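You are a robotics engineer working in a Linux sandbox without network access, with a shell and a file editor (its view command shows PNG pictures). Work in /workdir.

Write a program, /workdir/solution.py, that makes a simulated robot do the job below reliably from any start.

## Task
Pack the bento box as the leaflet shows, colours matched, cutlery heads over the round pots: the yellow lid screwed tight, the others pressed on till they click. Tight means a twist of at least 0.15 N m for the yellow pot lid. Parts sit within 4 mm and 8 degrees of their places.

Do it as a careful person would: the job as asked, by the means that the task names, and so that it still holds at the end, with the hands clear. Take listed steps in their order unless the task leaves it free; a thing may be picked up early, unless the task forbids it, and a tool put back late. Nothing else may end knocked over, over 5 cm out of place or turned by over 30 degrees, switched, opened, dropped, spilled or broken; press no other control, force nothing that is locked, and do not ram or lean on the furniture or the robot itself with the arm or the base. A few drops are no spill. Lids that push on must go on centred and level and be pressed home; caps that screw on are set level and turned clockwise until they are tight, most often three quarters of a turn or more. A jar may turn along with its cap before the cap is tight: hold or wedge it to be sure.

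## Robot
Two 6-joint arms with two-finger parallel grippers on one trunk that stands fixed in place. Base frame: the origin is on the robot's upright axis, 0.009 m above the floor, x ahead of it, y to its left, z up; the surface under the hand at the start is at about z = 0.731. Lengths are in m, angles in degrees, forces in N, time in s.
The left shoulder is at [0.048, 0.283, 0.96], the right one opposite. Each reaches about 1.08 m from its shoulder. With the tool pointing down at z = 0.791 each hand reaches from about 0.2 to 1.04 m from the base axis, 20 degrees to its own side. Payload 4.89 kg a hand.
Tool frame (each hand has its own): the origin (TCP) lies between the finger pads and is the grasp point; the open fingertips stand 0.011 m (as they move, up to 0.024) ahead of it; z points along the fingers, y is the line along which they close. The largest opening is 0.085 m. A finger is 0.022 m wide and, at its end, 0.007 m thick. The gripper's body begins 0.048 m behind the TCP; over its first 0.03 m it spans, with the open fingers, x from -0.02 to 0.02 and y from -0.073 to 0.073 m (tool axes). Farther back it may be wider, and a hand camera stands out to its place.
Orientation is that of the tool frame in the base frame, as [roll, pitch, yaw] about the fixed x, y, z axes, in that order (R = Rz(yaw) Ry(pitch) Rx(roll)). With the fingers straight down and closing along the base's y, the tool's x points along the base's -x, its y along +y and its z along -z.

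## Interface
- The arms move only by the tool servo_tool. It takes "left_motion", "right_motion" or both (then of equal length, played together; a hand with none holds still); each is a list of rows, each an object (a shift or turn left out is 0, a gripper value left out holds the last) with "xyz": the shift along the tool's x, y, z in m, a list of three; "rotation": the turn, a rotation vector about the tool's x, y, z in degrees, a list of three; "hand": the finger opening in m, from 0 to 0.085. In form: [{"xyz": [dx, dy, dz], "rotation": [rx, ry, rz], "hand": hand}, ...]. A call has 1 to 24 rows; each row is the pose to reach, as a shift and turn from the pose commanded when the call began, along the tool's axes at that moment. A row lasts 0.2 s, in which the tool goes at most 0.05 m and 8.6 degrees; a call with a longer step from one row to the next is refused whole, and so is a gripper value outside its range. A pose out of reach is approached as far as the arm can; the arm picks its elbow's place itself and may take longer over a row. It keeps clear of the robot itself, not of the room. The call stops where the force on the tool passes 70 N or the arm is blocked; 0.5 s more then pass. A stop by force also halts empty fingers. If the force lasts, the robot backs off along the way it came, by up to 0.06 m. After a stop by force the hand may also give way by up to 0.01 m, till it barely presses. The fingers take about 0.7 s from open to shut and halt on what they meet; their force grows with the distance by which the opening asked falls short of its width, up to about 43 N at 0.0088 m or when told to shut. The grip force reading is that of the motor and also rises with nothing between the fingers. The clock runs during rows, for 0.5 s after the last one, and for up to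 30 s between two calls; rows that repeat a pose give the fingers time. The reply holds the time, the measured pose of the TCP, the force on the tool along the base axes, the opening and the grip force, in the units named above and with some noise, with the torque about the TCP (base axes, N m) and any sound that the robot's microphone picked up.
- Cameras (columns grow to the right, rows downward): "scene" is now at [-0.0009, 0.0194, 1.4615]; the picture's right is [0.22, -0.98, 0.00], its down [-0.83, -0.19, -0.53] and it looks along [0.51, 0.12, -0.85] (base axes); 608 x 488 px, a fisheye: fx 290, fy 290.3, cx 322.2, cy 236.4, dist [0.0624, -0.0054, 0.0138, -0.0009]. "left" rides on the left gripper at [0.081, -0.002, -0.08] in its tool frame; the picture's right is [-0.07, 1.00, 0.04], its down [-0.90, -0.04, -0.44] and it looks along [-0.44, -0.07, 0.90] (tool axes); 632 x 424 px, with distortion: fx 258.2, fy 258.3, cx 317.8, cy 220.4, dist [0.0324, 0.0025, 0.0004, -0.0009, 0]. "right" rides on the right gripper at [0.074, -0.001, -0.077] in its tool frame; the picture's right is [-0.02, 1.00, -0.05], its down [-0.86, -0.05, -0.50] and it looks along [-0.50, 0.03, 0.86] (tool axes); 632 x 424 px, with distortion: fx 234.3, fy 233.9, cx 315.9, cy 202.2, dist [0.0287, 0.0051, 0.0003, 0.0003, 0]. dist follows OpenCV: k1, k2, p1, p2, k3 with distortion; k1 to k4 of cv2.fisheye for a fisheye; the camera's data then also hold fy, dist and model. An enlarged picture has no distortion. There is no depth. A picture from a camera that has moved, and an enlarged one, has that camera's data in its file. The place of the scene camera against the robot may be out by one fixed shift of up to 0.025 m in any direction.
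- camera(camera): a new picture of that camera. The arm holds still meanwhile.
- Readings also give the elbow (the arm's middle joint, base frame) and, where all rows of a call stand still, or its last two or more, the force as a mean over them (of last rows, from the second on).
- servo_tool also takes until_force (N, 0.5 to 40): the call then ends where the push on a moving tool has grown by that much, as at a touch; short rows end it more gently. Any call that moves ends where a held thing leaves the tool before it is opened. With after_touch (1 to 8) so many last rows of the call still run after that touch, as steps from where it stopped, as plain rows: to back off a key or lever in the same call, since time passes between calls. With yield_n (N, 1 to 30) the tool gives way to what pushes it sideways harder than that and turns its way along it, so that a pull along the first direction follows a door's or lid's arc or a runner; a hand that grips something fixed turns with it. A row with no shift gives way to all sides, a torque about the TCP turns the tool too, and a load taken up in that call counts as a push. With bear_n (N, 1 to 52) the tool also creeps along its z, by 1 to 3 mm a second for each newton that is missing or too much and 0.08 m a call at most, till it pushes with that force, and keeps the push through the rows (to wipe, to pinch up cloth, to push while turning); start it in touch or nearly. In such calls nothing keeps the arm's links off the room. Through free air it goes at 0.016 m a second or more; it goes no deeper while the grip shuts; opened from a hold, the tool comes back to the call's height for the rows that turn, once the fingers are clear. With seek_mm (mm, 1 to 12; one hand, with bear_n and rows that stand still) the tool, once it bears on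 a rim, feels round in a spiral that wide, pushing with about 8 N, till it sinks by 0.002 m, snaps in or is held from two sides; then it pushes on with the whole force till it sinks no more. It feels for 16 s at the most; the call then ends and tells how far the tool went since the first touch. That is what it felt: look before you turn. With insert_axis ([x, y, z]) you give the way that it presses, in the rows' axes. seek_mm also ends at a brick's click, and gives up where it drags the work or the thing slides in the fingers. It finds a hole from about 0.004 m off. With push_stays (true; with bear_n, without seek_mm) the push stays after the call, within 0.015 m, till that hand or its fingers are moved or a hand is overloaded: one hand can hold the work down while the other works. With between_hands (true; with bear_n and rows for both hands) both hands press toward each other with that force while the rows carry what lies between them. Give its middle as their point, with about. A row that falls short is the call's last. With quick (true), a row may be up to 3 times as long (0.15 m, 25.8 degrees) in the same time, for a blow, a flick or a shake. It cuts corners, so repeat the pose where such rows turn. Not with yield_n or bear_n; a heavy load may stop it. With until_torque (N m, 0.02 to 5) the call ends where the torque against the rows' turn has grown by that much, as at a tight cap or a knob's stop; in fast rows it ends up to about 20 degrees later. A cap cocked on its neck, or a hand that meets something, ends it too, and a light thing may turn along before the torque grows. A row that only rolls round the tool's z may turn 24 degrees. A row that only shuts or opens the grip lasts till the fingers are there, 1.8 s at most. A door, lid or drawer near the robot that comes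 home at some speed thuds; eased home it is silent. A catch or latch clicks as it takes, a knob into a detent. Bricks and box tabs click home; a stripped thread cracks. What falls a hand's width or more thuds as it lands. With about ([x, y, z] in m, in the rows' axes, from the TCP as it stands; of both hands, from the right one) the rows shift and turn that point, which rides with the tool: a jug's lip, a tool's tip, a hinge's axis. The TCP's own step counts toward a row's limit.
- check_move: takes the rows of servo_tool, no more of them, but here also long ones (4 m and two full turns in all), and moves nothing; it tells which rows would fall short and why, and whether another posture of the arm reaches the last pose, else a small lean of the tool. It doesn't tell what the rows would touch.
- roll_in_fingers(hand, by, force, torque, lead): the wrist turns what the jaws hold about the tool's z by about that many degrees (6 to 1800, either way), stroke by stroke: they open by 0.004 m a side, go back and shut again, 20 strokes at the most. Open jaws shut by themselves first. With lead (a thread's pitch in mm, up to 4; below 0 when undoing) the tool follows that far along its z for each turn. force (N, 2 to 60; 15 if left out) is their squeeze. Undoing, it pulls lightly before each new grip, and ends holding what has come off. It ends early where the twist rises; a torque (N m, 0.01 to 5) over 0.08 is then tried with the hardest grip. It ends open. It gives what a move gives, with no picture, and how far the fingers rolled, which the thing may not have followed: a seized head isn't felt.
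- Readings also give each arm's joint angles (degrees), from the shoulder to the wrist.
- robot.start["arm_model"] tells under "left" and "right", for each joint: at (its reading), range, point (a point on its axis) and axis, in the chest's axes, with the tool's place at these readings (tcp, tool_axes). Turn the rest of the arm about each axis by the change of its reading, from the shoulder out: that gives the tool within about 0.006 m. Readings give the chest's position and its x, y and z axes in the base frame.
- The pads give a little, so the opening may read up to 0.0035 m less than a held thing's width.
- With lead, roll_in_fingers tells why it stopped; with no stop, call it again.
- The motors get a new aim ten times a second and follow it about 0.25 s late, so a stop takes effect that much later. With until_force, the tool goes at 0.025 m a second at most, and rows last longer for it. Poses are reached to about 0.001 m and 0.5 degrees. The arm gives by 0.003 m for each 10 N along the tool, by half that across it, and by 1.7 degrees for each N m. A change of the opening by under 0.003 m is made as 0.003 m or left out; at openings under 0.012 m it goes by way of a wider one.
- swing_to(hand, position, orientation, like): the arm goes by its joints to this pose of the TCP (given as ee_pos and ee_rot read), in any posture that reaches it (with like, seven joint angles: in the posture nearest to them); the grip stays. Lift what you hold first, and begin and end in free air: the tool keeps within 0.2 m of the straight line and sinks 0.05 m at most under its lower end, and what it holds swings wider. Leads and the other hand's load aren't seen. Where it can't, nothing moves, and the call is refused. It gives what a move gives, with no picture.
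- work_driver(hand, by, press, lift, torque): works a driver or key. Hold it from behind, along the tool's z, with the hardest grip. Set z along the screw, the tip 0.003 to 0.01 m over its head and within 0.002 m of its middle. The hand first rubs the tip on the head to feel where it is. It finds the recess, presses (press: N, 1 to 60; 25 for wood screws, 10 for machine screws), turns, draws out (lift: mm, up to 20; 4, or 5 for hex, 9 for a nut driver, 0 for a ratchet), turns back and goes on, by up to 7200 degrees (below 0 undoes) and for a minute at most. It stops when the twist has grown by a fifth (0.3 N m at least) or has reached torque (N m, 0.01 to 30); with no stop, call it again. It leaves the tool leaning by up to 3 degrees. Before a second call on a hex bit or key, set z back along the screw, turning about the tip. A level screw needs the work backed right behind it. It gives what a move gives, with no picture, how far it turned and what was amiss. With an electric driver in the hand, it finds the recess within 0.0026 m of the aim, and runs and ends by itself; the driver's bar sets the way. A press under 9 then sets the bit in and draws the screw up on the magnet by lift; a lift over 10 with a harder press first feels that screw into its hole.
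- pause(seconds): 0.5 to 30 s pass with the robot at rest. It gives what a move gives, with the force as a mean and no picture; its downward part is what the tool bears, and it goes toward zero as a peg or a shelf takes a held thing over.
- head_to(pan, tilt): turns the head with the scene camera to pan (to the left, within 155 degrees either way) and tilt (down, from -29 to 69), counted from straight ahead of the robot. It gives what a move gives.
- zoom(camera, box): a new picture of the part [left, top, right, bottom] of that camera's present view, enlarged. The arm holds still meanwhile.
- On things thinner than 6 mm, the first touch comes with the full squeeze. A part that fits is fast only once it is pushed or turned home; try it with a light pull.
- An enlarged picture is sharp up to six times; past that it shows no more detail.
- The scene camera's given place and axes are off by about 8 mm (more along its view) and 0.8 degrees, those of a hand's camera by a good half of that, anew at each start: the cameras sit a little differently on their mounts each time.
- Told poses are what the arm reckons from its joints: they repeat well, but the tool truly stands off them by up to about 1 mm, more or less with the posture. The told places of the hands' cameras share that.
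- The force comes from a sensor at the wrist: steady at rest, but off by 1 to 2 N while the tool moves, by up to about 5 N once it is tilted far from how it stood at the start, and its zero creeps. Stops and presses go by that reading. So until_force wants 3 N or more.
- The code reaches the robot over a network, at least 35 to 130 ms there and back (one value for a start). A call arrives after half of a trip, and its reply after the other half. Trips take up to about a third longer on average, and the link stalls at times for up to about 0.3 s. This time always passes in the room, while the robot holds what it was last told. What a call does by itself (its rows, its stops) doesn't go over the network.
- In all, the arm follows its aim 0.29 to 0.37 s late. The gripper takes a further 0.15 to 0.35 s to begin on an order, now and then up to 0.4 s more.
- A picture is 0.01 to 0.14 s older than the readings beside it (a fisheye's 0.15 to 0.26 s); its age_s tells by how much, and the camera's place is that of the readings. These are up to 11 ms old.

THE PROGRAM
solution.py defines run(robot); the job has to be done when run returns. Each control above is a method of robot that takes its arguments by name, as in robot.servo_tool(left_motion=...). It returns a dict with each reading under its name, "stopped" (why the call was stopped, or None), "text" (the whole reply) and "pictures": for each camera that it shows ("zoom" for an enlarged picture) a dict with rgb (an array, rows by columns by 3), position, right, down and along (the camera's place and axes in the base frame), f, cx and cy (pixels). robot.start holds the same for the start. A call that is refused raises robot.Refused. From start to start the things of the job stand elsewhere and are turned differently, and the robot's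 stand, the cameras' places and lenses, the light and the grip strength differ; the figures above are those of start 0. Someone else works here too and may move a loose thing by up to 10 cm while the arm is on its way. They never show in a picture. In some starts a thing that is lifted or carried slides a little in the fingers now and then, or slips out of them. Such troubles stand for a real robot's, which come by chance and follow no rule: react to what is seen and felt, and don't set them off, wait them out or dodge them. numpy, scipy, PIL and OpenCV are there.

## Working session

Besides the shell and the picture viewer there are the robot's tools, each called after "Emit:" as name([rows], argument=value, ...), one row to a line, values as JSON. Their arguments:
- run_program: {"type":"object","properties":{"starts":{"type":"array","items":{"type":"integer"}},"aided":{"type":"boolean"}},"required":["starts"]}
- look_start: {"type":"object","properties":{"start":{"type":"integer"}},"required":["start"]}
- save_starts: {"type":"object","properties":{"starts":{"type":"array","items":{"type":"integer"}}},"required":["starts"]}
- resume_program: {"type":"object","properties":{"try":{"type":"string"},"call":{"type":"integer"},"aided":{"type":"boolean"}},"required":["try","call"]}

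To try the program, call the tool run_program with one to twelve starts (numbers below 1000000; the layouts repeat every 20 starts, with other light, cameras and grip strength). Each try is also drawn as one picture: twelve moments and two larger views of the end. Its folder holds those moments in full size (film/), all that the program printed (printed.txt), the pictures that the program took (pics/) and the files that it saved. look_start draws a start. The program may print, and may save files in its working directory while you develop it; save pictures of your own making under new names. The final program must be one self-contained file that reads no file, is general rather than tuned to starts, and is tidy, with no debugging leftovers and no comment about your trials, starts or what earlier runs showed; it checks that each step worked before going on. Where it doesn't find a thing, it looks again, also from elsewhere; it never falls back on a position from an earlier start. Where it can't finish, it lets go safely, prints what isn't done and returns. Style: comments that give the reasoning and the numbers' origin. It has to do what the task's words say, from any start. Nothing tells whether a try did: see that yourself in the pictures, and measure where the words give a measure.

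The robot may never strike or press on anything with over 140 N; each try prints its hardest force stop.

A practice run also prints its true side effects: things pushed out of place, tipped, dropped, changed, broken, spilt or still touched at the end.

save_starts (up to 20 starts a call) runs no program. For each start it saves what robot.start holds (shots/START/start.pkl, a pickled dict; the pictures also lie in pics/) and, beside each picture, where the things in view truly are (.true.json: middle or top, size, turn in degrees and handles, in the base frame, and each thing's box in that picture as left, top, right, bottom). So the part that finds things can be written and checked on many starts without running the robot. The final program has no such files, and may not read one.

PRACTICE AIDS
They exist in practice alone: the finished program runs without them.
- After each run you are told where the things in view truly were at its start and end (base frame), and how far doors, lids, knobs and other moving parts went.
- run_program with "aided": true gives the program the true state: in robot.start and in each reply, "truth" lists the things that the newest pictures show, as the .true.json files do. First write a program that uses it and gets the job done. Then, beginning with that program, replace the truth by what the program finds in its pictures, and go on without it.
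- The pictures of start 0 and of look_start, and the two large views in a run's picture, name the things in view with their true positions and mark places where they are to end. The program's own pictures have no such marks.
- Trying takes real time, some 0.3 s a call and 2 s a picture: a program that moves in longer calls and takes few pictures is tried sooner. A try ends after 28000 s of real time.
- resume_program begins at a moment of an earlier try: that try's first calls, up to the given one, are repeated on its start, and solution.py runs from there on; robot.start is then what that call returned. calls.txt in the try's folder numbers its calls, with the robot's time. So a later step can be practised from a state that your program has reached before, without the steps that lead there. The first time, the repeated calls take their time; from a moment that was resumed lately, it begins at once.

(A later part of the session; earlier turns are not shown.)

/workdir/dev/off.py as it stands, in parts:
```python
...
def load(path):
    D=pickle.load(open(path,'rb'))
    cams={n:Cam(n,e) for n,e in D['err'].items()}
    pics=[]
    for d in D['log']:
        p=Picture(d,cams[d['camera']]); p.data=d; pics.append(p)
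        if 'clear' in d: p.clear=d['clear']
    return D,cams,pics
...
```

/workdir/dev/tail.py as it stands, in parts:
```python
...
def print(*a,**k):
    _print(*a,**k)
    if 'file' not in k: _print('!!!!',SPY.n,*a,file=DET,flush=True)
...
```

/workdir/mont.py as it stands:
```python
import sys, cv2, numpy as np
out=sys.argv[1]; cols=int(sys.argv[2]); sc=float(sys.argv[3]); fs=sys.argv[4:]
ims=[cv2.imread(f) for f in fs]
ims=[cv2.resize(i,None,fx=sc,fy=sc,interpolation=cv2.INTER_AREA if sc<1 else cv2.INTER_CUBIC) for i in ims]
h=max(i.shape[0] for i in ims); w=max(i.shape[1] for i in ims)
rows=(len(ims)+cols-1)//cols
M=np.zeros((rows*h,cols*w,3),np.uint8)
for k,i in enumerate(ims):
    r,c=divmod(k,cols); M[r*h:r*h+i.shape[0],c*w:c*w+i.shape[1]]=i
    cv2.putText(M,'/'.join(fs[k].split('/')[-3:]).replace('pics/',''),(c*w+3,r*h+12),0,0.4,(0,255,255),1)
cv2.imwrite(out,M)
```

```bash
cd /workdir && cat src/d_scene.py dev/tail.py dev/sum.py dev/v.sh dev/k.sh dev/ed.py dev/build.sh dev/cfg.json
```

```text
# ------------------------------------------------------------------------------ the work place

NOMINAL_TABLE = 0.735       # about where the task puts the table; measured before any grasp
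WORK_AREA = ((0.22, 0.95), (-0.72, 0.66))
FOUND = 0.5                 # a search's quality from which a part counts as found
LIKELY = 0.4                # ... and from which it is worth a close look
DOTS = Shape(BOX_HALF, 14.5, BOX_HEIGHT, 360,
             [marking('dot', oval(11, 11, seat), FLOOR + 0.3) for seat in SEATS.values()],
             [patch('teal', (-78, -40, 40, 78), (-43, 0, 43), FLOOR)]
             + [patch(colour, *np.add.outer(SEATS[colour], (-3, 3)), FLOOR)
                for colour in ('green', 'red')])


def around(pose, distance):
    return [(middle - distance, middle + distance) for middle in pose[:2, 3]]


class Workplace:
    """What is known of the table: its height, the scale, the box and the loose parts."""

    def __init__(self, robot):
        self.robot = robot
        self.hands = [Hand(robot, 'left'), Hand(robot, 'right')]
        self.head = Camera(robot, 'scene')
        self.table, self.scale, self.box = NOMINAL_TABLE, 1.0, None
        self.loose = []         # (name, pose) of the parts that lie on the table

    @property
    def mm(self):
        """One nominal millimetre in metres."""
        return self.scale * MM

    @property
    def clear_height(self):
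        """TCP height at which the shut fingertips pass 20 mm over the box, the tallest part."""
        return self.table + BOX_HEIGHT * self.mm + 0.045

    def hull(self, shape, pose, margin=0.0):
        grown = shape.hull + margin * np.sign(shape.hull) * (1, 1, 0)
        return apply(sized(pose, self.scale), grown)

    def park(self, hand):
        """Out of the other arm's way and of the head camera's view."""
        goal = tool_pose((0.45, 0.42 * hand.sign, 1.05), 0)
        if np.linalg.norm(hand.position - goal[:3, 3]) > 0.02:
            hand.travel(goal, self.clear_height + 0.03)

    def make_room_for(self, hand):
        for other in self.hands:
            if other is not hand:
                self.park(other)

    def head_pictures(self):
        """The work area in overlapping enlargements of about a pixel to the millimetre."""
        for hand in self.hands:
            self.park(hand)
        xs, (y_low, y_high) = WORK_AREA
        return [self.head.enlarge(told_pose(self.head.lens),
                                  [(x, middle + y, self.table) for x in xs for y in (-0.3, 0.3)])
                for middle in np.linspace(y_low + 0.3, y_high - 0.3, 3)]

    def teal_spots(self, pictures):
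        """Middles of the large teal areas (the box and its lid), those without a handle first."""
        (x_low, x_high), (y_low, y_high) = WORK_AREA
        grid = np.mgrid[x_low:x_high:0.005, y_low:y_high:0.005]
        places = np.dstack([*grid, np.full(grid[0].shape, self.table + 0.035)])
        teal, white = (sum(p.coloured(p.project(places), colour) for p in pictures) > 0
                       for colour in ('teal', 'white'))
        share = cv2.GaussianBlur(teal - 3.0 * white, (0, 0), 8)
        spots = []
        while len(spots) < 3 and share.max() > 0.3:
            spots.append(places.reshape(-1, 3)[share.argmax()])
            share[np.linalg.norm(places - spots[-1], axis=2) < 0.16] = 0
        return spots

    def spot_dots(self, hand, middle, yaw, height, aside):
        """Look into the empty box from a given side.  Returns the picture and the box's pose and
        scale that explain its dots, or None."""
        over = pose_of((*middle[:2], self.table + height), yaw)
        hand.travel(over @ pose_of((0.01, aside, 0)) @ DOWNWARD, self.clear_height, opening=0.085)
        picture = hand.look(apply(pose_of((*middle[:2], self.table + 0.06), yaw),
                                  [(x, y, 0) for x in (-0.12, 0.13) for y in (-0.13, 0.13)]), 7 * MM)
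        found = [(quality, pose, scale) for scale in (0.94, 1.0, 1.06)
                 for quality, pose in search(DOTS, scale, picture, around(over, 0.12), self.table,
                                             step=6.0, rise=15.0, count=1)]
        quality, pose, scale = max(found, key=lambda entry: entry[0], default=(0, None, None))
        return (picture, pose, scale) if quality > FOUND else None

    def calibrate(self, hand, middle):
        """Find how the hand's camera really sits, with the box's pose and the scale.

        Turning the wrist shows the camera's offset from the tool's axis, shifting it gives the
        scale, and a touch on the box's floor gives the offset along the axis.
        """
        self.make_room_for(hand)
        views = []
        for yaw, height, aside in ((0, 0.24, 0), (0, 0.2, 0.08), (0, 0.2, -0.08),
                                   (-100, 0.19, 0), (0, 0.14, 0), (100, 0.19, 0)):
            if yaw > 0:     # the last view then shows that the box has stood still meanwhile
                floor = self.touch_floor(hand, views[-1][1])
            view = self.spot_dots(hand, middle, yaw, height, aside)
            if view is None and not views:
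                raise Setback('the box is not where it seemed to be')
            if view:
                views.append(view)
                middle = view[1][:3, 3]
        pictures = [view[0] for view in views]
        guess = pose_of((*middle[:2], self.table), yaw_of(views[-1][1]))
        dots = np.array([(*seat, FLOOR) for seat in SEATS.values()])
        seen = np.array([p.project(apply(sized(pose, scale), dots)) for p, pose, scale in views])
        # The camera's error (5 mm and half a degree), the box's pose, the scale.
        spread = np.array([0.005] * 3 + [0.01] * 3 + [0.03, 0.03, 0.02, 0.1, 0.1])

        def to_camera(x, picture):
            return (inverse(picture.told @ twist(x[:3], x[3:6]))
                    @ sized(guess @ twist(x[6:9], (0, 0, x[9])), 1 + x[10]))

        def misses(x):
            pixels = [p.pixels(apply(to_camera(x, p), dots)) for p in pictures]
            return np.r_[(pixels - seen).ravel(), x / spread]

        rough = least_squares(misses, np.zeros(11), x_scale=spread)
        fine, support = fit_edges(EMPTY_BOX, pictures, lambda x, p: to_camera(rough.x + x, p),
                                  spread, 3.0)
        if len(views) < 5 or abs(rough.fun).max() > 5 or support < 0.6:
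            raise Setback('the views of the box do not agree')
        x = rough.x + fine
        box, scale = guess @ twist(x[6:9], (0, 0, x[9])), 1 + x[10]
        rise = floor - FLOOR * scale * MM - box[2, 3]
        along_tool = inverse(hand.mount) @ pose_of((0, 0, -rise)) @ hand.mount
        hand.camera.error = along_tool @ twist(x[:3], x[3:6])
        self.box, self.scale = raised(box, rise), scale
        self.table = self.box[2, 3]
        return scale

    def touch_floor(self, hand, box):
        """The height of the box's floor."""
        above = tool_pose((*box[:2, 3], self.clear_height + 0.02), wrap(yaw_of(box) + 90, 180))
        hand.move(above, opening=0.03)
        met = hand.feel(raised(above, -0.08), step=5 * MM)
        met = met or hand.feel(raised(above, -0.14), 3.0, 1.5 * MM)
        floor = hand.position[2] - tip_reach(0.03)
        hand.move(above)
        if not met or abs(floor - box[2, 3]) > 0.035:
            raise Setback("the box's floor was not felt")
        return floor

    def box_guesses(self):
        """Where the box may be: where it was, where the head sees teal, or anywhere ahead."""
        if self.box is not None:
            yield self.box[:3, 3]
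        for count in (1, 2, 3):
            yield from self.teal_spots(self.head_pictures())[:count]
        yield from (np.array((x, y, 0)) for x in (0.5, 0.66) for y in (0, 0.2, -0.2))

    def set_up(self):
        scales = []
        for hand in self.hands:
            for middle in self.box_guesses():
                try:
                    scales.append(self.calibrate(hand, middle))
                    break
                except Setback as setback:
                    print(f'{setback}; looking again')
            else:
                raise Setback('the empty box was not found')
        self.scale = np.mean(scales)
        pictures = self.head_pictures()
        self.calibrate_head()
        self.survey(pictures, SHAPES)

    def calibrate_head(self):
        """The head camera's shift follows from where it sees the box."""
        told = told_pose(self.head.lens)
        picture = self.head.enlarge(told, self.hull(BOX, self.box, 60))
        for quality, seen in search(BOX, self.scale, picture, around(self.box, 0.07), self.table,
                                    step=8.0, rise=15.0)[:1]:
            if quality > FOUND:
                self.head.error = inverse(told) @ pose_of(self.box[:3, 3] - seen[:3, 3]) @ told

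    def spot_box(self, pictures):
        """Find the box anew after it has been moved."""
        found = [entry for picture in pictures for entry in search(
            BOX, self.scale, picture, around(self.box, 0.14), self.table, step=6.0)]
        quality, pose = max(found, key=lambda entry: entry[0], default=(0, None))
        if quality > FOUND:
            self.note_box(pose)
        return quality > FOUND

    def note_box(self, pose):
        """Its outline is the same both ways round; the way that the dots showed is kept."""
        self.box = pose_of((*pose[:2, 3], self.table),
                           yaw_of(self.box) + wrap(yaw_of(pose) - yaw_of(self.box), 180))

    def stand_height(self, name):
        """The dividers stand 5.5 mm up, in the slots of their rack."""
        return self.table + (5.5 * self.mm if name == 'divider' else 0)

    def survey(self, pictures, names):
        """Note where the named parts are seen; each place goes to the shape that fits it best."""
        found = sorted(((quality, name, pose) for name in names for picture in pictures
                        for quality, pose in search(SHAPES[name], self.scale, picture, WORK_AREA,
                                                    self.stand_height(name), rise=8.0)
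                        if quality > LIKELY), key=lambda entry: -entry[0])
        self.loose = [entry for entry in self.loose if entry[0] not in names]
        for _, name, pose in found:
            if (sum(other == name for other, _ in self.loose) < (2 if name == 'divider' else 1)
                    and all(apart(pose, place) > 0.022 for _, place in self.loose)):
                self.loose.append((name, raised(pose, self.stand_height(name) - pose[2, 3])))


# ------------------------------------------------------------------ development wrapper
import pickle, time, os, traceback, json
CFG=json.load(open('/workdir/dev/cfg.json'))
DET=open('detail.txt','w')
def det(*a): print(*a,file=DET,flush=True)
def f1(v,n=1): return '['+' '.join('%.*f'%(n,x) for x in np.ravel(v))+']'
class Spy:
    def __init__(s,robot): s.r=robot; s.n=0; s.start=robot.start; s.Refused=robot.Refused; s.truth=None
    def __getattr__(s,name):
        if name.startswith('__'): raise AttributeError(name)
        def call(**kw):
            rep=getattr(s.r,name)(**kw); s.n+=1
            if rep.get('truth'): s.truth=rep['truth']
            if name=='servo_tool':
                side='left' if 'left_motion' in kw else 'right'; rows=kw[side+'_motion']
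                import inspect as I
                who='<'.join(f.function for f in I.stack(0)[2:7] if f.function not in ('follow','pack_one','pack','run','w','<module>','_run_code','_run_module_as_main'))
                extra=[l for l in rep['text'].split('\n') if not l.startswith(('clock','left_','right_','chest','head pan','left joints','right joints'))]
                det(s.n,side[0],who,len(rows),{k:v for k,v in kw.items() if 'motion' not in k} or '','p',f1(np.array(rep[side+'_ee_pos'])*1000),f1(rep[side+'_ee_rot']),'F',f1(rep[side+'_wrist_force']),'T',f1(rep[side+'_wrist_torque'],2),'w %.1f/%.0f'%(rep[side+'_gripper_width']*1000,rep[side+'_finger_force']),' | '.join(l[:18] if 'as much as was asked' in l else l[:CFG.get('txt',200)] for l in extra))
            return rep
        return call
SPY=None; PICS=[]
_pi=Picture.__init__
def pi(self,data,camera):
    _pi(self,data,camera); self.n=SPY.n; self.data=data; self.fits=[]; self.truth=SPY.truth; PICS.append(self)
    flush(6)
Picture.__init__=pi
def flush(keep):
    os.makedirs('dbg',exist_ok=True)
    while len(PICS)>keep:
        p=PICS.pop(0)
        im=p.data['rgb'].copy(); im[p.clear==0]=im[p.clear==0]*0.7+30
        best={}
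        for name,shape,scale,pose,sup in p.fits:
            if sup>=best.get(name,(0,0,0,0.3))[3]: best[name]=(shape,scale,pose,sup)
        for k,(name,(shape,scale,pose,sup)) in enumerate(best.items()):
            T=inverse(p.pose)@sized(pose,scale); pts,ac,c=shape.outline(inverse(T)[:3,3])
            for u,v in p.pixels(apply(T,pts[c])):
                if abs(u)<5000 and abs(v)<5000: cv2.circle(im,(int(u*16),int(v*16)),18,(255,0,255),-1,cv2.LINE_AA,4)
            cv2.putText(im,'%s %.2f'%(name,sup),(3,30+14*k),0,0.45,(255,255,0),1)
        cv2.imwrite('dbg/%03d.jpg'%p.n,im[...,::-1])
        pickle.dump(dict(data=p.data,clear=np.packbits(p.clear),camera=p.camera.name,err=p.camera.error,truth=p.truth,fits=[(n,sc,po,su) for n,sh,sc,po,su in p.fits]),open('dbg/%03d.pkl'%p.n,'wb'))
_fp=fit_pose
def fit_pose(shape,scale,pictures,pose,shift,turn,*a,**k):
    r=_fp(shape,scale,pictures,pose,shift,turn,*a,**k)
    name=next((n for n,s in list(SHAPES.items())+[('box',BOX)] if s.patches is shape.patches),getattr(shape,'name','other'))
    for p in pictures: p.fits.append((name,shape,scale,r[0],r[1]))
    import sys
    f=sys._getframe(1); who=f.f_code.co_name
    if who=='fit_standing': who=f.f_back.f_code.co_name
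    if who=='fit': who='held'
    if who!='search':
        d=inverse(pose)@r[0]
        det('   ',pictures[0].n,'fit',who,name,'%.2f'%r[1],'d',f1(d[:3,3]*1000),f1(turn_between(pose,r[0])),'at',f1(r[0][:3,3]*1000),'%.1f'%yaw_of(r[0]))
    return r
_se=search
def search(shape,scale,picture,*a,**k):
    r=_se(shape,scale,picture,*a,**k)
    if picture.camera.name!='scene' and shape is not DOTS and r and r[0][0]>0.3:
        det('   ',picture.n,'search',next((n for n,s in SHAPES.items() if s is shape),'other'),f1([q for q,_ in r],2),f1(r[0][1][:3,3]*1000),'%.1f'%yaw_of(r[0][1]))
    return r
def wrapm(cls,name,fn):
    o=getattr(cls,name)
    def w(self,*a,**k):
        r=o(self,*a,**k); fn(self,r,*a); return r
    setattr(cls,name,w)
def state(w):
    os.makedirs('state',exist_ok=True)
    d={k:v for k,v in w.__dict__.items() if k not in('robot','hands','head')}
    pickle.dump(dict(d=d,start=SPY.start,err=[c.error for c in (w.head,w.hands[0].camera,w.hands[1].camera)]),open('state/%d.pkl'%SPY.n,'wb'))
wrapm(Packer,'approach',lambda w,r:det('== approach',r[0],f1(r[1][:3,3]*1000),'%.1f'%yaw_of(r[1]),'merit %.1f'%(r[2][0]*1000),'room %.1f'%(1000*w.room(r[2][2],r[2][3],r[1]))))
wrapm(Packer,'lower',lambda w,r,hand,goal,part:det('== lower',hand.holding,r,'off',f1(1000*apply(inverse(goal),hand.position)),f1(turn_between(goal,hand.pose))))
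wrapm(Packer,'lean_on',lambda w,r,hand,name,yaw:det('== lean',name,'%.1f'%(1000*r)))
TN={'spoon':'travel spoon','fork':'travel fork','green lid':'green tub lid','brown lid':'brown tub lid','red lid':'red pot lid','yellow lid':'yellow pot lid','box lid':'bento lid'}
def truly(name,near):
    c=[t for t in SPY.truth or [] if t['name']==TN.get(name,name)]
    return min(c,key=lambda t:np.linalg.norm(np.array(t['centre'])-near)) if c else None
def sh(w,r,hand,name,held):
    mid=(0,0,{'box lid':18.1}.get(name,SHAPES[name].height/2)*w.mm)
    a,b=apply(held,mid),apply(r,mid); t=truly(name,hand.position)
    det('== held',name,'seen',f1(1000*(b-a)),'tilt %.1f'%tilt_of(hand.pose@r),*(('true',f1(1000*(apply(inverse(hand.pose),t['centre'])-a)),t['tilt']) if t else ()))
wrapm(Packer,'sight_held',sh)
_print=print
def print(*a,**k):
    _print(*a,**k)
    if 'file' not in k: _print('!!!!',SPY.n,*a,file=DET,flush=True)
def done(w,r): state(w); det('==== state',SPY.n,'left',w.to_do[:1],'cpu %.0f'%time.process_time())
wrapm(Packer,'pack_one',done); wrapm(Packer,'set_up',done)
def run(robot):
    global SPY
    SPY=Spy(robot)
    resumed=robot.start.get('clock',1)>0
    if resumed:
        S=pickle.load(open(CFG['state'],'rb')); SPY.start=S['start']; n0=int(os.path.basename(CFG['state'])[:-4])
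    w=Packer(SPY)
    try:
        if resumed:
            w.__dict__.update(S['d'])
            for c,e in zip((w.head,w.hands[0].camera,w.hands[1].camera),S['err']): c.error=e
            SPY.n=n0; rep=SPY.pause(seconds=0.5)
            for h in w.hands: h.read(rep)
        else:
            w.set_up()
            det('scale %.4f table %.4f'%(w.scale,w.table),'; '.join('%s %s %d'%(n,f1(p[:2,3]*1000,0),yaw_of(p)) for n,p in w.loose))
        if CFG.get('exec'): exec(open(CFG['exec']).read(),dict(globals(),w=w))
        else: w.pack()
        for h in w.hands: w.park(h)
    except Setback as e:
        print('gave up:',e)
        for h in w.hands: h.look()
    except Exception:
        print(traceback.format_exc()[-700:])
    finally:
        flush(0); print('left:',w.to_do,'calls',SPY.n,'cpu %.0f'%time.process_time())
# one line per part
import sys,re,glob
for d in sorted(glob.glob('/workdir/runs/%s*'%sys.argv[1].replace('_','_start'))):
    print('##',d.split('/')[-1]); cur=[]; n=0; nud=0; hs=[]; ln=[]
    for l in open(d+'/detail.txt'):
        l=re.sub(' +',' ',l.strip()); m=re.match(r'(\d+) ',l)
        if m: n=int(m[1])
        if l.startswith('scale'): print(l[:26], l.count(';')+1)
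        elif l.startswith('== approach'): cur.append('%d %s room %s'%(n,l[12:l.index('[')-1],l.split()[-1]))
        elif ' fit held ' in l: hs.append(re.search(r'(\d\.\d\d) d',l)[1])
        elif l.startswith('== held'):
            t=l[l.index('seen'):]; v=[abs(float(x)) for x in re.findall(r'-?\d+\.?\d*',t)]
            cur.append('held %s/%s'%(hs[0],max(hs))+(' '+t if max(v)>1.4 else '')); hs=[]
        elif 'move<lower' in l: nud+=1
        elif 'seek_mm' in l: cur.append('SEEK')
        elif l.startswith('== lower'): cur.append('%s%s'%('NUDGES %d '%nud if nud else '',re.search(r'(True|False) off \[.*?\]',l)[0].replace('True off ',''))); nud=0
        elif l.startswith('== lean'): cur.append('h'+l.split()[-1])
        elif 'heard' in l: cur.append(l[l.index('heard')+7:][:12]+str(re.findall(r"bear_n': (\d+)",l)))
        elif "'bear_n': 52, 'until" in l: cur.append('T'+re.search(r"torque': ([\d.]+)",l)[1]+('ok' if 'torque grew' in l else 'NO'))
        elif ' fit inspect ' in l: cur.append('insp '+re.search(r'(\d\.\d\d d \[\S+ \S+)',l)[1].replace('d [',''))
        elif ' fit find_box ' in l or ' fit sight ' in l or ' fit take ' in l:
            s=float(re.search(r'(\d\.\d\d) d',l)[1])
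            if s<0.7: cur.append('LOW %s'%l[:l.index(' d ')])
        elif l.startswith('!!!!') or l.startswith('==== state'):
            if cur: print('  ',' | '.join(cur))
            cur=[]
            if l[0]=='!': print(l[:90])
# compact view of a run's detail: v.sh RUN FROM TO
awk -v a=${2:-0} -v b=${3:-9999} '{ if ($1 ~ /^[0-9]+$/) n=$1; if (n>=a && n<=b) print }' /workdir/runs/${1%_*}_start$(echo $1 | grep -q _ && echo ${1#*_} || echo "*")/detail.txt | grep -v "travel<\|<take .*/0 $\|rise<take" | sed "s/{'until_force': 4.0}//; s/  */ /g" | cut -c1-${W:-260}
# key lines only
sh /workdir/dev/v.sh "$@" | grep "^!!\|== lower\|== lean\|screw\|fit held\|fit inspect\|seek\|heard" | sed 's/ at \[.*//; s/stopped in row/stop/; s/(.* hand)//' | cut -c1-${W:-170}
A,B,C,D,J=['/workdir/src/'+n+'.py' for n in ('a_shapes','b_vision','c_hands','d_scene','e_job')]
T='/workdir/dev/tail.py'
def sub(p,a,b):
    s=open(p).read(); assert a in s,(p,a); open(p,'w').write(s.replace(a,b))
def cut(p,a,b,new):
    s=open(p).read(); i=s.index(a); j=s.index(b,i+1) if b else len(s); open(p,'w').write(s[:i]+new+s[j:])
cd /workdir && cat src/[a-e]_*.py dev/tail.py > solution.py && python3 -m py_compile solution.py
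{"state":"/workdir/runs/013_start0/state/258.pkl"}
```

```bash
cd /workdir && python3 dev/sum.py 021_9 | cut -c1-230 && sh dev/v.sh 021_9 248 262
```

```text
## 021_start9
!!!! 21 the views of the box do not agree; looking again
scale 0.9244 table 0.7376  15
   67 ice pack room 30.7 | held 0.81/0.82 | [-0.7 -0.7 0.1] | insp 0.75 -0.9 -0.5
   94 divider room 10.3 | held 1.00/1.00 seen [1.1 0.2 0.1] tilt 0.0 true [0.1 0.3 1.9] 0 | [-0.3 0.3 -3.0] | insp 1.00 -1.5 -0.3
   122 divider room 26.1 | held 0.91/0.91 | NUDGES 1 [0.3 0.8 -0.5] | insp 0.89 0.9 -0.6
   151 salsa pot room 52.0 | held 0.91/0.91 | [-0.0 0.8 0.1] | insp 1.00 0.2 1.3
   176 dressing pot room 7.7 | held 0.90/0.90 | [-0.0 0.4 0.3] | insp 1.00 -0.4 0.5
   201 mince tub room 58.5 | held 0.98/0.98 | [-0.0 -0.2 -0.2] | insp 1.00 0.5 -0.1
   227 lettuce tub room 55.6 | held 0.98/0.98 | [-0.1 -0.1 -0.1] | insp 1.00 0.3 -0.8
   252 red lid room 204.8
!!!! 256 the fingers did not get round the red lid; trying again
   262 yellow lid room 96.0 | held 1.00/1.00 | [-0.5 -0.1 -5.0] | h4.5 | h3.5 | h2.3 | h1.4 | h0.2 | T0.24ok | insp 1.00 1.4 -0.3
   327 green lid room 10.8 | held 0.85/0.85 | NUDGES 10 False off [-2.5 -0.6 -7.4] | held 0.85/0.85 | SEEK | [5.1 2.3 -2.4] | h1.2 | snap['30'] | insp 0.97 0.6 0.1
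   391 red lid room 215.3 | held 1.00/1.00 | [0.2 0.1 -1.2] | h1.1 | snap['15'] | insp 1.00 0.3 0.2
   425 brown lid room 78.0 | held 0.98/0.98 | NUDGES 10 False off [-2.5 0.1 -7.3] | held 0.98/0.98 | SEEK | [-1.1 0.7 -2.3] | h1.2 | snap['30'] | insp 1.00 0.6 0.3
   491 cutlery rest room 7.6 | held 0.99/0.99 | [0.1 -0.4 0.1] | insp 0.98 0.2 0.3
   517 fork room 24.7 | held 0.97/0.97 | [-0.2 0.1 -1.3] | insp 0.91 -0.0 0.0
   545 spoon room 118.3 | held 0.97/0.97 | [-0.1 -0.3 -0.9] | insp 0.87 0.7 -0.4
   573 box lid room 119.4 | held 0.77/0.77 | [0.0 -0.4 -0.8] | h2.3 | snap['30'] | insp 0.99 0.3 0.7
!!!! 601 left: [] calls 601 cpu 39
 248 fit inspect lettuce tub 1.00 d [0.3 -0.8 0.0] [0.0 0.0 0.0] at [693.6 6.3 741.3] -92.9
==== state 248 left [['green lid', 'brown lid', 'red lid', 'yellow lid']] cpu 33
 250 search red lid [1.00] [862.6 -431.8 737.5] -0.0
 252 search red lid [1.00] [862.5 -431.8 737.5] -0.0
== approach red lid [862.5 -431.8 737.6] -0.0 merit 8.6 room 204.8
254 r feel<take 16 p [862.1 -431.1 791.5] [-179.9 0.0 -179.8] F [-0.1 -1.0 -0.3] T [0.14 -0.02 -0.01] w 61.2/0 stopped in row 14 
 255 fit take red lid 1.00 d [0.1 0.1 -0.1] [0.0 0.0 0.0] at [862.6 -431.8 737.5] -0.0
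!!!! 256 the fingers did not get round the red lid; trying again
257 r move<rise<withdraw 5 p [862.3 -431.1 807.3] [-179.8 0.0 -179.8] F [0.4 -0.2 -0.2] T [0.02 0.05 -0.03] w 61.2/0 
258 r move<rise<withdraw 4 p [862.3 -431.3 847.8] [-179.8 0.0 -179.8] F [0.1 -1.0 -0.4] T [0.13 0.02 -0.03] w 61.2/0 
 260 search yellow lid [1.00] [592.5 -595.2 737.6] -0.0
 262 search yellow lid [1.00 0.00] [592.4 -595.3 737.5] -0.0
== approach yellow lid [592.4 -595.3 737.6] -0.0 merit 8.6 room 96.0
```

```bash
cd /workdir && awk '$1>=253 && $1<=256' runs/021_start9/detail.txt | cut -c1-400; sed -n 252,258p runs/021_start9/calls.txt | cut -c1-400; grep -h "stopped in row" runs/02[01]*/detail.txt | grep "feel<take" | cut -c1-200; sh dev/v.sh 021_9 336 345
```

```text
253 r move<take 2  p [862.9 -431.3 848.1] [-179.8 0.0 -179.8] F [0.5 0.3 0.1] T [-0.05 0.06 0.01] w 61.2/0 
254 r feel<take 16 {'until_force': 4.0} p [862.1 -431.1 791.5] [-179.9 0.0 -179.8] F [-0.1 -1.0 -0.3] T [0.14 -0.02 -0.01] w 61.2/0 stopped in row 14 
    255 fit take red lid 1.00 d [0.1 0.1 -0.1] [0.0 0.0 0.0] at [862.6 -431.8 737.5] -0.0
256 r fingers<take 2  p [862.1 -431.2 791.7] [-179.8 0.0 -179.8] F [-0.6 -0.4 -0.4] T [0.06 -0.09 -0.01] w 61.2/0 
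252 472.8 s zoom
253 474.0 s servo_tool
254 477.4 s servo_tool
255 477.5 s zoom
256 478.7 s servo_tool
257 480.4 s servo_tool
258 481.9 s servo_tool
254 r feel<take 16 {'until_force': 4.0} p [862.1 -431.1 791.5] [-179.9 0.0 -179.8] F [-0.1 -1.0 -0.3] T [0.14 -0.02 -0.01] w 61.2/0 stopped in row 14 
 336 fit find_box box 0.89 d [0.2 -0.1 -0.0] [0.0 0.0 -0.0] at [654.0 -44.5 737.6] -93.0
337 r move<sight<set_in 5 p [697.8 53.1 840.1] [179.9 0.0 -92.9] F [-0.3 -0.7 0.0] T [0.09 -0.05 -0.01] w 50.8/42 
 336 fit sight lettuce tub 0.94 d [-0.1 0.3 0.0] [0.0 0.0 0.0] at [696.0 7.8 741.3] -92.9
 339 fit held green lid 0.85 d [-0.1 0.0 -0.1] [-0.0 0.1 -0.1] at [697.7 52.3 814.7] 87.0
 339 fit held green lid 0.83 d [-0.0 0.0 -0.2] [-0.0 0.3 -0.1] at [697.7 52.4 814.6] 87.0
 339 fit held green lid 0.83 d [0.0 0.0 5.7] [-0.0 0.3 -0.1] at [697.7 52.5 814.5] 87.0
 339 fit held green lid 0.85 d [2.3 0.0 2.9] [-0.0 -5.7 -0.1] at [697.7 52.4 814.6] 87.0
 339 fit held green lid 0.83 d [-2.3 0.0 2.9] [-0.0 6.3 -0.1] at [697.7 52.5 814.5] 87.0
 339 fit held green lid 0.85 d [4.6 0.0 3.2] [0.0 -11.6 -0.1] at [697.7 52.4 814.7] 87.0
 339 fit held green lid 0.84 d [-4.6 0.0 3.3] [-0.0 12.2 -0.1] at [697.7 52.5 814.5] 87.0
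 339 fit held green lid 0.83 d [0.0 0.0 11.7] [-0.0 0.3 -0.1] at [697.7 52.5 814.5] 87.0
== held green lid seen [0.1 0.0 0.1] tilt 0.1 true [-0.6 -0.2 -0.1] 0
340 r move<set_in 4 p [696.3 8.7 840.3] [-180.0 0.0 -92.9] F [-0.2 0.4 -0.1] T [-0.06 0.00 0.00] w 50.8/42 
341 r feel<lower<set_in 9 p [695.9 8.9 814.4] [179.9 0.0 -92.9] F [0.0 0.0 -0.6] T [-0.01 0.01 0.00] w 50.8/42 stopped in row 9 (
342 r move<lower<set_in 3 p [695.9 8.7 818.6] [179.9 0.0 -92.9] F [0.1 0.0 -0.4] T [0.00 0.01 -0.02] w 50.8/42 
343 r feel<lower<set_in 19 p [695.2 8.5 801.8] [-180.0 0.0 -92.9] F [-0.7 -0.3 1.5] T [0.04 -0.09 0.00] w 50.8/42 stopped in row 15 
344 r move<lower<set_in 3 p [697.1 8.2 805.4] [179.9 0.0 -92.9] F [-1.2 0.2 -0.5] T [-0.01 0.00 0.00] w 50.8/42 
345 r feel<lower<set_in 10 p [697.2 8.7 801.0] [-180.0 0.0 -93.0] F [-0.4 -0.6 0.8] T [0.08 -0.10 -0.03] w 50.8/42 stopped in row 6 (
```

```bash
cd /workdir && sh dev/v.sh 021_9 345 378 | grep -v "move<lower\|fit held" | cut -c1-170; echo; sh dev/v.sh 021_9 433 476 | grep -v "move<lower\|fit held" | cut -c1-170
```

```text
345 r feel<lower<set_in 10 p [697.2 8.7 801.0] [-180.0 0.0 -93.0] F [-0.4 -0.6 0.8] T [0.08 -0.10 -0.03] w 50.8/42 stopped in row 6 (
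347 r feel<lower<set_in 10 p [696.1 7.6 801.8] [-180.0 0.0 -92.9] F [-1.0 0.1 1.4] T [-0.02 -0.14 0.00] w 50.8/42 stopped in row 6 (
349 r feel<lower<set_in 10 p [696.7 9.3 801.8] [-180.0 0.0 -92.9] F [-0.9 -0.1 1.0] T [-0.01 -0.14 0.01] w 50.8/42 stopped in row 6 (
351 r feel<lower<set_in 10 p [695.4 7.6 802.0] [180.0 0.3 -92.5] F [-1.1 0.2 1.0] T [-0.06 -0.16 0.00] w 50.8/42 stopped in row 6 (
353 r feel<lower<set_in 10 p [697.0 9.4 801.9] [180.0 0.3 -92.5] F [-0.7 -0.4 2.0] T [-0.02 -0.09 0.00] w 50.8/42 stopped in row 6 (
355 r feel<lower<set_in 10 p [697.1 7.6 801.0] [-179.8 0.4 -92.5] F [-0.3 -0.3 0.0] T [0.05 -0.05 0.01] w 50.8/42 stopped in row 6 (
357 r feel<lower<set_in 10 p [695.5 9.9 801.9] [-179.9 -0.1 -93.0] F [-0.5 -0.8 1.1] T [0.12 -0.08 0.01] w 50.8/42 stopped in row 6 (
359 r feel<lower<set_in 10 p [695.2 6.1 801.6] [-179.9 -0.1 -93.0] F [-0.5 -0.1 0.9] T [0.05 -0.09 0.00] w 50.8/42 stopped in row 6 (
361 r feel<lower<set_in 10 p [696.8 11.0 801.8] [-179.8 0.2 -92.6] F [0.0 -0.4 1.6] T [0.00 -0.02 0.01] w 50.8/42 stopped in row 6 (
== lower green lid False off [-2.5 -0.6 -7.4] [0.2 -0.1 -0.2]
362 r move<set_in 6 p [696.0 8.4 839.9] [-179.9 0.3 -92.6] F [-0.4 -0.3 0.1] T [0.03 -0.05 -0.01] w 50.8/42 
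 364 fit find_box box 0.89 d [-1.4 1.9 0.2] [0.0 0.0 -0.4] at [655.9 -43.2 737.7] -93.3
365 r move<sight<set_in 5 p [700.6 54.7 840.3] [179.8 0.1 -93.0] F [0.1 -0.3 -0.6] T [0.03 -0.01 0.01] w 50.8/42 
 364 fit sight lettuce tub 0.94 d [-0.5 -0.0 0.0] [0.0 0.0 -0.0] at [698.2 9.3 741.3] -93.3
== held green lid seen [0.0 0.1 0.1] tilt 0.2 true [-0.0 0.5 -0.0] 0
368 r move<set_in 4 p [698.2 10.3 840.0] [179.8 0.1 -93.0] F [-0.2 -0.2 0.2] T [0.02 -0.02 0.00] w 50.8/42 
369 r feel<lower<set_in 9 p [698.4 10.4 816.6] [179.8 0.1 -93.0] F [-0.4 0.6 -0.1] T [-0.08 -0.07 0.00] w 50.8/42 stopped in row 8 (
370 r bear<lower<set_in 8 {'bear_n': 8, 'seek_mm': 4} p [695.9 5.1 796.9] [-179.8 0.2 -93.0] F [3.9 -0.2 8.1] T [0.00 0.13 0.05] w 50.8/42 the right tool went since the f
== lower green lid True off [5.1 2.3 -2.4] [0.2 -0.0 -0.2]
371 r relax<let_go 3 p [695.1 5.4 797.1] [-179.8 0.1 -93.0] F [2.9 -0.8 4.3] T [0.01 0.05 0.04] w 50.8/42 
372 r fingers<let_go 2 p [695.1 5.5 797.1] [-179.8 0.1 -93.0] F [-0.3 0.3 0.3] T [-0.05 -0.03 0.00] w 54.0/0 
373 r move<rise<withdraw<let_go 5 p [693.9 4.8 810.4] [-179.8 0.1 -93.0] F [0.0 0.2 -0.4] T [-0.04 0.01 -0.01] w 54.0/0 
374 r move<rise<withdraw<let_go 4 p [693.9 4.9 848.1] [-179.8 0.1 -93.0] F [-0.7 0.0 -0.4] T [-0.02 -0.10 -0.02] w 54.0/0 
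375 r move<lean_on<press_home 2 p [698.3 9.5 848.2] [-179.8 0.1 -93.0] F [-0.8 -0.2 0.1] T [0.00 -0.11 0.00] w 54.0/0 
376 r fingers<lean_on<press_home 2 p [698.8 9.3 848.1] [179.9 0.1 -93.0] F [-0.8 0.0 -0.3] T [-0.01 -0.12 0.00] w 0.0/34 
377 r feel<lean_on<press_home 8 p [698.4 9.6 811.3] [179.9 0.1 -93.0] F [-0.5 0.2 0.7] T [-0.04 -0.08 0.02] w 0.0/34 
378 r feel<lean_on<press_home 8 p [698.6 9.7 804.6] [-180.0 0.1 -93.0] F [-0.4 0.5 1.8] T [-0.11 -0.08 0.01] w 0.0/32 stopped in row 8 (
== lean green lid 1.2

 435 fit find_box box 0.89 d [-0.1 0.2 0.2] [0.0 0.0 -0.0] at [656.3 -46.8 737.8] -93.1
436 r move<sight<set_in 5 p [622.6 52.9 840.3] [179.9 0.2 -93.1] F [0.1 0.0 0.2] T [-0.01 0.01 0.00] w 50.8/42 
 435 fit sight mince tub 0.94 d [-0.3 0.2 0.0] [0.0 0.0 -0.1] at [619.7 9.6 741.3] -93.1
== held brown lid seen [0.4 0.1 0.2] tilt 0.1 true [-0.2 -0.4 -0.2] 0
439 r move<set_in 4 p [620.2 8.7 840.8] [179.9 0.1 -93.2] F [-0.4 0.8 -0.2] T [-0.13 -0.04 -0.01] w 50.8/42 
440 r feel<lower<set_in 9 p [620.4 8.8 814.8] [179.9 0.1 -93.1] F [0.0 -0.3 0.2] T [0.03 -0.01 0.00] w 50.8/42 stopped in row 9 (
442 r feel<lower<set_in 19 p [619.0 9.3 801.0] [179.8 0.3 -93.0] F [-0.1 0.5 1.5] T [0.03 0.03 0.07] w 50.8/42 stopped in row 15 
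444 r feel<lower<set_in 9 p [621.0 8.8 802.0] [179.9 0.1 -93.1] F [-0.2 0.4 1.7] T [-0.10 -0.03 0.01] w 50.8/42 stopped in row 5 (
446 r feel<lower<set_in 10 p [619.9 7.9 802.0] [179.9 0.1 -93.1] F [-0.4 -0.2 1.5] T [0.01 -0.07 0.00] w 50.8/42 stopped in row 6 (
448 r feel<lower<set_in 10 p [620.4 10.1 802.1] [179.9 0.1 -93.1] F [-0.1 0.1 2.0] T [-0.05 0.02 -0.01] w 50.8/42 stopped in row 6 (
450 r feel<lower<set_in 10 p [618.8 8.3 800.8] [179.7 0.5 -93.0] F [-0.6 1.0 0.5] T [-0.02 -0.08 0.03] w 50.8/42 stopped in row 7 (
452 r feel<lower<set_in 9 p [620.6 10.4 802.3] [-179.9 -0.1 -93.0] F [-0.5 0.2 1.2] T [-0.03 -0.07 -0.01] w 50.8/41 stopped in row 4 (
454 r feel<lower<set_in 10 p [621.0 8.2 802.3] [-179.9 -0.1 -93.0] F [-1.4 0.0 0.5] T [0.00 -0.18 0.01] w 50.8/41 stopped in row 5 (
456 r feel<lower<set_in 10 p [618.7 10.3 801.5] [-179.9 0.3 -93.0] F [-0.2 -0.7 1.1] T [-0.04 0.01 -0.02] w 50.8/41 stopped in row 6 (
458 r feel<lower<set_in 10 p [619.2 6.3 802.3] [-179.8 0.4 -93.0] F [-0.8 0.0 1.2] T [-0.03 -0.09 0.03] w 50.8/42 stopped in row 5 (
460 r feel<lower<set_in 10 p [619.9 11.6 802.1] [180.0 0.1 -93.0] F [-0.3 -0.3 1.2] T [0.01 -0.05 0.01] w 50.8/42 stopped in row 6 (
== lower brown lid False off [-2.5 0.1 -7.3] [0.0 0.0 -0.0]
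461 r move<set_in 6 p [619.8 9.6 840.7] [180.0 0.1 -93.0] F [-0.3 0.3 -0.4] T [-0.06 -0.05 -0.02] w 50.8/42 
 463 fit find_box box 0.89 d [-1.8 -1.8 0.1] [0.0 0.0 0.5] at [654.6 -44.9 737.7] -92.6
464 r move<sight<set_in 5 p [619.2 56.2 840.1] [-179.9 0.1 -92.5] F [0.0 0.1 -0.1] T [-0.02 -0.02 0.01] w 50.8/41 
 463 fit sight mince tub 0.94 d [-0.2 -0.3 0.0] [0.0 0.0 0.0] at [617.3 11.5 741.3] -92.6
== held brown lid seen [-0.4 0.1 0.1] tilt 0.2 true [-1.3 0.2 -0.6] 0
467 r move<set_in 4 p [617.8 10.6 840.5] [-179.9 0.1 -92.5] F [-0.5 0.3 1.0] T [-0.07 -0.05 0.02] w 50.8/41 
468 r feel<lower<set_in 9 p [617.9 10.8 815.6] [-179.9 0.1 -92.5] F [-0.2 0.1 0.1] T [-0.02 -0.04 0.00] w 50.8/42 stopped in row 9 (
469 r bear<lower<set_in 8 {'bear_n': 8, 'seek_mm': 4} p [616.9 11.7 797.2] [179.7 0.3 -92.7] F [-1.1 -2.5 6.2] T [-0.06 0.18 0.02] w 50.8/42 the right tool went since the
== lower brown lid True off [-1.1 0.7 -2.3] [-0.3 -0.1 0.2]
470 r relax<let_go 3 p [616.8 11.7 798.0] [-180.0 0.4 -92.8] F [0.3 -0.5 0.2] T [-0.05 0.01 0.01] w 50.8/42 
471 r fingers<let_go 2 p [616.9 11.7 798.1] [-180.0 0.4 -92.3] F [-0.6 0.3 0.6] T [-0.04 -0.08 0.02] w 54.0/0 
472 r move<rise<withdraw<let_go 5 p [616.9 11.8 812.9] [-180.0 0.4 -92.3] F [-0.4 0.4 -0.1] T [-0.07 -0.06 0.00] w 54.0/0 
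473 r move<rise<withdraw<let_go 4 p [617.0 11.7 847.6] [-180.0 0.4 -92.3] F [-0.1 0.3 0.2] T [-0.05 -0.01 0.00] w 54.0/0 
474 r move<lean_on<press_home 2 p [617.1 11.9 848.3] [179.9 -0.1 -92.3] F [0.2 0.6 0.1] T [-0.09 0.03 -0.02] w 54.0/0 
475 r fingers<lean_on<press_home 2 p [617.1 11.9 848.4] [179.9 -0.1 -92.3] F [0.3 0.5 0.5] T [-0.08 0.04 -0.01] w 0.0/33 
476 r feel<lean_on<press_home 8 p [617.2 12.0 811.7] [179.9 -0.1 -92.3] F [-0.4 -0.3 0.8] T [0.03 -0.06 0.03] w 0.0/33 
```

```bash
cd /workdir && grep -h "seek_mm" runs/021_start9/detail.txt | cut -c130-420; grep -h "^scale" runs/019*/detail.txt runs/02*/detail.txt | cut -c1-26; ls runs; ls runs/021_start9/dbg | grep jpg | head -30 | tr '\n' ' '; python3 dev/sum.py 021_[57] | grep "n lid"; python3 dev/sum.py 020_4 | grep "n lid"; python3 dev/sum.py 019 | grep "n lid"
```

```text
w 50.8/42 the right tool went since the first touch: [-0.0025, -0.0053, -0.0032]
] w 50.8/42 the right tool went since the first touch: [-0.0006, 0.001, -0.0032]
scale 1.0137 table 0.7465 
scale 1.0549 table 0.7393 
scale 1.0164 table 0.7477 
scale 0.9237 table 0.7376 
scale 1.0549 table 0.7390 
scale 1.0150 table 0.7479 
scale 0.9244 table 0.7376 
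001_start0
003_start0
004_start0
005_start0
006_start0
007_start0
007_start9
008_start0
009_start0
010_start0
011_start0
012_start0
013_start0
014_start0
015_start0
016_start0
017_start0
018_start0
019_start0
020_start4
020_start5
020_start7
020_start9
021_start5
021_start7
021_start9
003.jpg 004.jpg 005.jpg 007.jpg 009.jpg 011.jpg 013.jpg 015.jpg 021.jpg 023.jpg 024.jpg 025.jpg 027.jpg 029.jpg 031.jpg 033.jpg 035.jpg 041.jpg 044.jpg 046.jpg 048.jpg 050.jpg 052.jpg 058.jpg 060.jpg 061.jpg 062.jpg 063.jpg 065.jpg 067.jpg    329 green lid room 38.2 | held 0.88/0.88 | [-0.1 0.4 -1.3] | h1.3 | snap['30'] | insp 1.00 -0.1 -0.2
   364 brown lid room 217.5 | held 0.89/0.91 | [-0.2 -0.6 -1.0] | h1.5 | snap['30'] | insp 1.00 -0.1 0.4
   323 brown lid room 46.9 | held 0.93/0.93 | [-0.2 -0.1 -1.6] | h1.3 | snap['30'] | insp 1.00 0.2 -0.1
   358 green lid room 94.8 | held 0.81/0.84 | [0.2 0.1 -1.4] | h1.3 | snap['15'] | insp 0.99 -0.4 -0.2
   337 green lid room 83.5 | [0.5 0.3 -1.2] | h1.0 | snap['30'] | insp 0.99 0.2 0.9 | insp 0.99 0.3 0.8
!!!! 371 the brown lid is not where it was seen
   379 brown lid room 67.5 | SEEK | [0.5 -0.3 -1.2] | h1.0 | snap['15'] | insp 1.00 0.1 -0.1 | insp 1.00 0.3 -0.1
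   328 brown lid room 130.8 | [-0.3 -0.2 -1.1] | h1.2 | snap['15'] | LOW 356 fit find_box box 0.69 | insp 0.99 -0.7 -0.2 | insp 1.00 -0.5 -0.1
   362 green lid room 9.9 | [-0.5 0.1 -1.5] | h1.5 | snap['15'] | insp 1.00 -0.7 0.0 | insp 1.00 -0.6 0.0
```

```bash
cd /workdir && python3 mont.py tmp/a.png 2 1.0 runs/021_start9/dbg/035.jpg runs/021_start9/dbg/338.jpg && grep -h "^scale" runs/0*/detail.txt | cut -c1-14 | sort | uniq -c; python3 - <<'E'
import json,glob
for s in range(10):
    f=glob.glob(f'/workdir/shots/{s}/pics/*scene*.true.json')
    if not f: print(s,None); continue
    t=json.load(open(f[0]))
    t=t if isinstance(t,list) else t.get('things',t)
    d={x['name']:x for x in t}
    b=d.get('bento box'); l=[x for x in t if 'leaf' in x['name']]
    print(s,b and (b.get('centre'),b['size'],b['turn'] if 'turn' in b else ''),[(x['name'],x.get('centre'),x['size'],x.get('turn'),x.get('tilt')) for x in l])
print([x['name'] for x in t])
E
```

```text
      1 scale 0.9237 t
      1 scale 0.9244 t
      1 scale 1.0137 t
      1 scale 1.0150 t
      1 scale 1.0164 t
      1 scale 1.0459 t
      2 scale 1.0549 t
0 ([0.504, 0.025, 0.769], [0.237, 0.181, 0.075], '') []
1 ([0.474, 0.026, 0.778], [0.229, 0.175, 0.073], '') []
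2 ([0.68, 0.01, 0.769], [0.24, 0.183, 0.076], '') []
3 ([0.553, -0.025, 0.781], [0.235, 0.179, 0.075], '') []
4 ([0.589, 0.079, 0.783], [0.23, 0.175, 0.073], '') []
5 ([0.493, 0.083, 0.777], [0.239, 0.182, 0.076], '') []
6 ([0.564, -0.009, 0.77], [0.236, 0.18, 0.075], '') []
7 ([0.543, 0.033, 0.785], [0.231, 0.176, 0.073], '') []
8 ([0.706, -0.012, 0.769], [0.243, 0.185, 0.077], '') []
9 ([0.649, -0.123, 0.771], [0.21, 0.16, 0.067], '') []
['bento box', 'ice pack', 'divider', 'divider', 'lettuce tub', 'mince tub', 'salsa pot', 'dressing pot', 'travel fork', 'travel spoon', 'cutlery rest', 'green tub lid', 'brown tub lid', 'red pot lid', 'yellow pot lid', 'bento lid']
```

View /workdir/tmp/a.png

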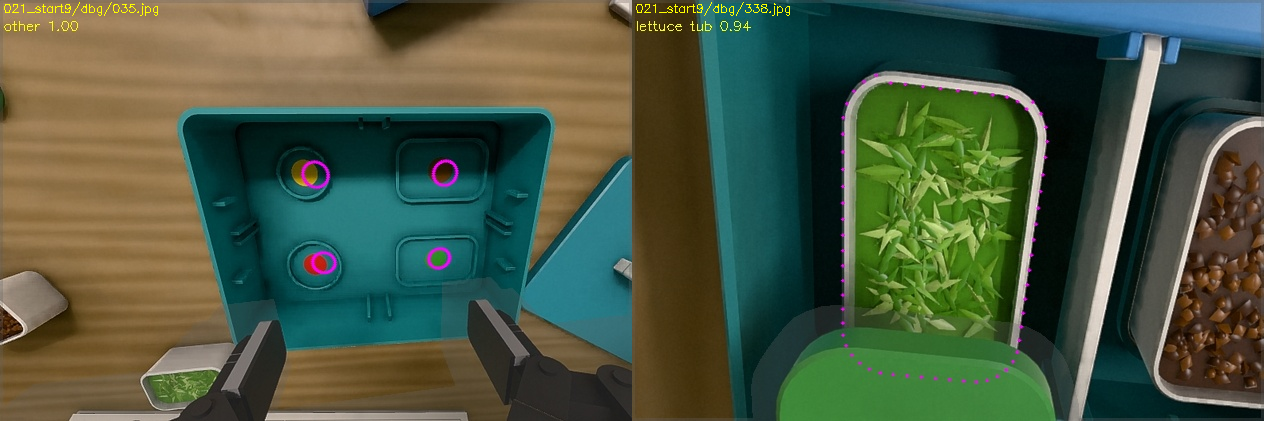

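```bash
cd /workdir && ls runs/021_start9 runs/021_start9/film && python3 mont.py tmp/a.png 2 0.8 runs/021_start9/dbg/060.jpg runs/021_start9/dbg/061.jpg runs/021_start9/dbg/250.jpg runs/021_start9/dbg/255.jpg; python3 - <<'E'
import pickle
for n in (60,61,255):
    d=pickle.load(open(f'/workdir/runs/021_start9/dbg/{n:03d}.pkl','rb'))
    print(n,[t['name'] for t in d['truth']])
E
```

```text
runs/021_start9:
calls.txt
dbg
detail.txt
film
film.png
pics
printed.txt
solution.py
state

runs/021_start9/film:
00_0s.png
01_43s.png
02_77s.png
03_123s.png
04_190s.png
05_271s.png
06_335s.png
07_464s.png
08_579s.png
09_798s.png
10_933s.png
11_1088s.png
60 ['bento box', 'ice pack', 'divider', 'divider', 'lettuce tub', 'mince tub', 'salsa pot', 'dressing pot', 'travel fork', 'travel spoon', 'cutlery rest', 'green tub lid', 'brown tub lid', 'red pot lid', 'yellow pot lid', 'bento lid']
61 ['bento box', 'ice pack', 'divider', 'divider', 'lettuce tub', 'mince tub', 'salsa pot', 'dressing pot', 'travel fork', 'travel spoon', 'cutlery rest', 'green tub lid', 'brown tub lid', 'red pot lid', 'yellow pot lid', 'bento lid']
255 ['bento box', 'ice pack', 'divider', 'divider', 'lettuce tub', 'mince tub', 'salsa pot', 'dressing pot', 'travel fork', 'travel spoon', 'cutlery rest', 'green tub lid', 'brown tub lid', 'red pot lid', 'yellow pot lid', 'bento lid']
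```

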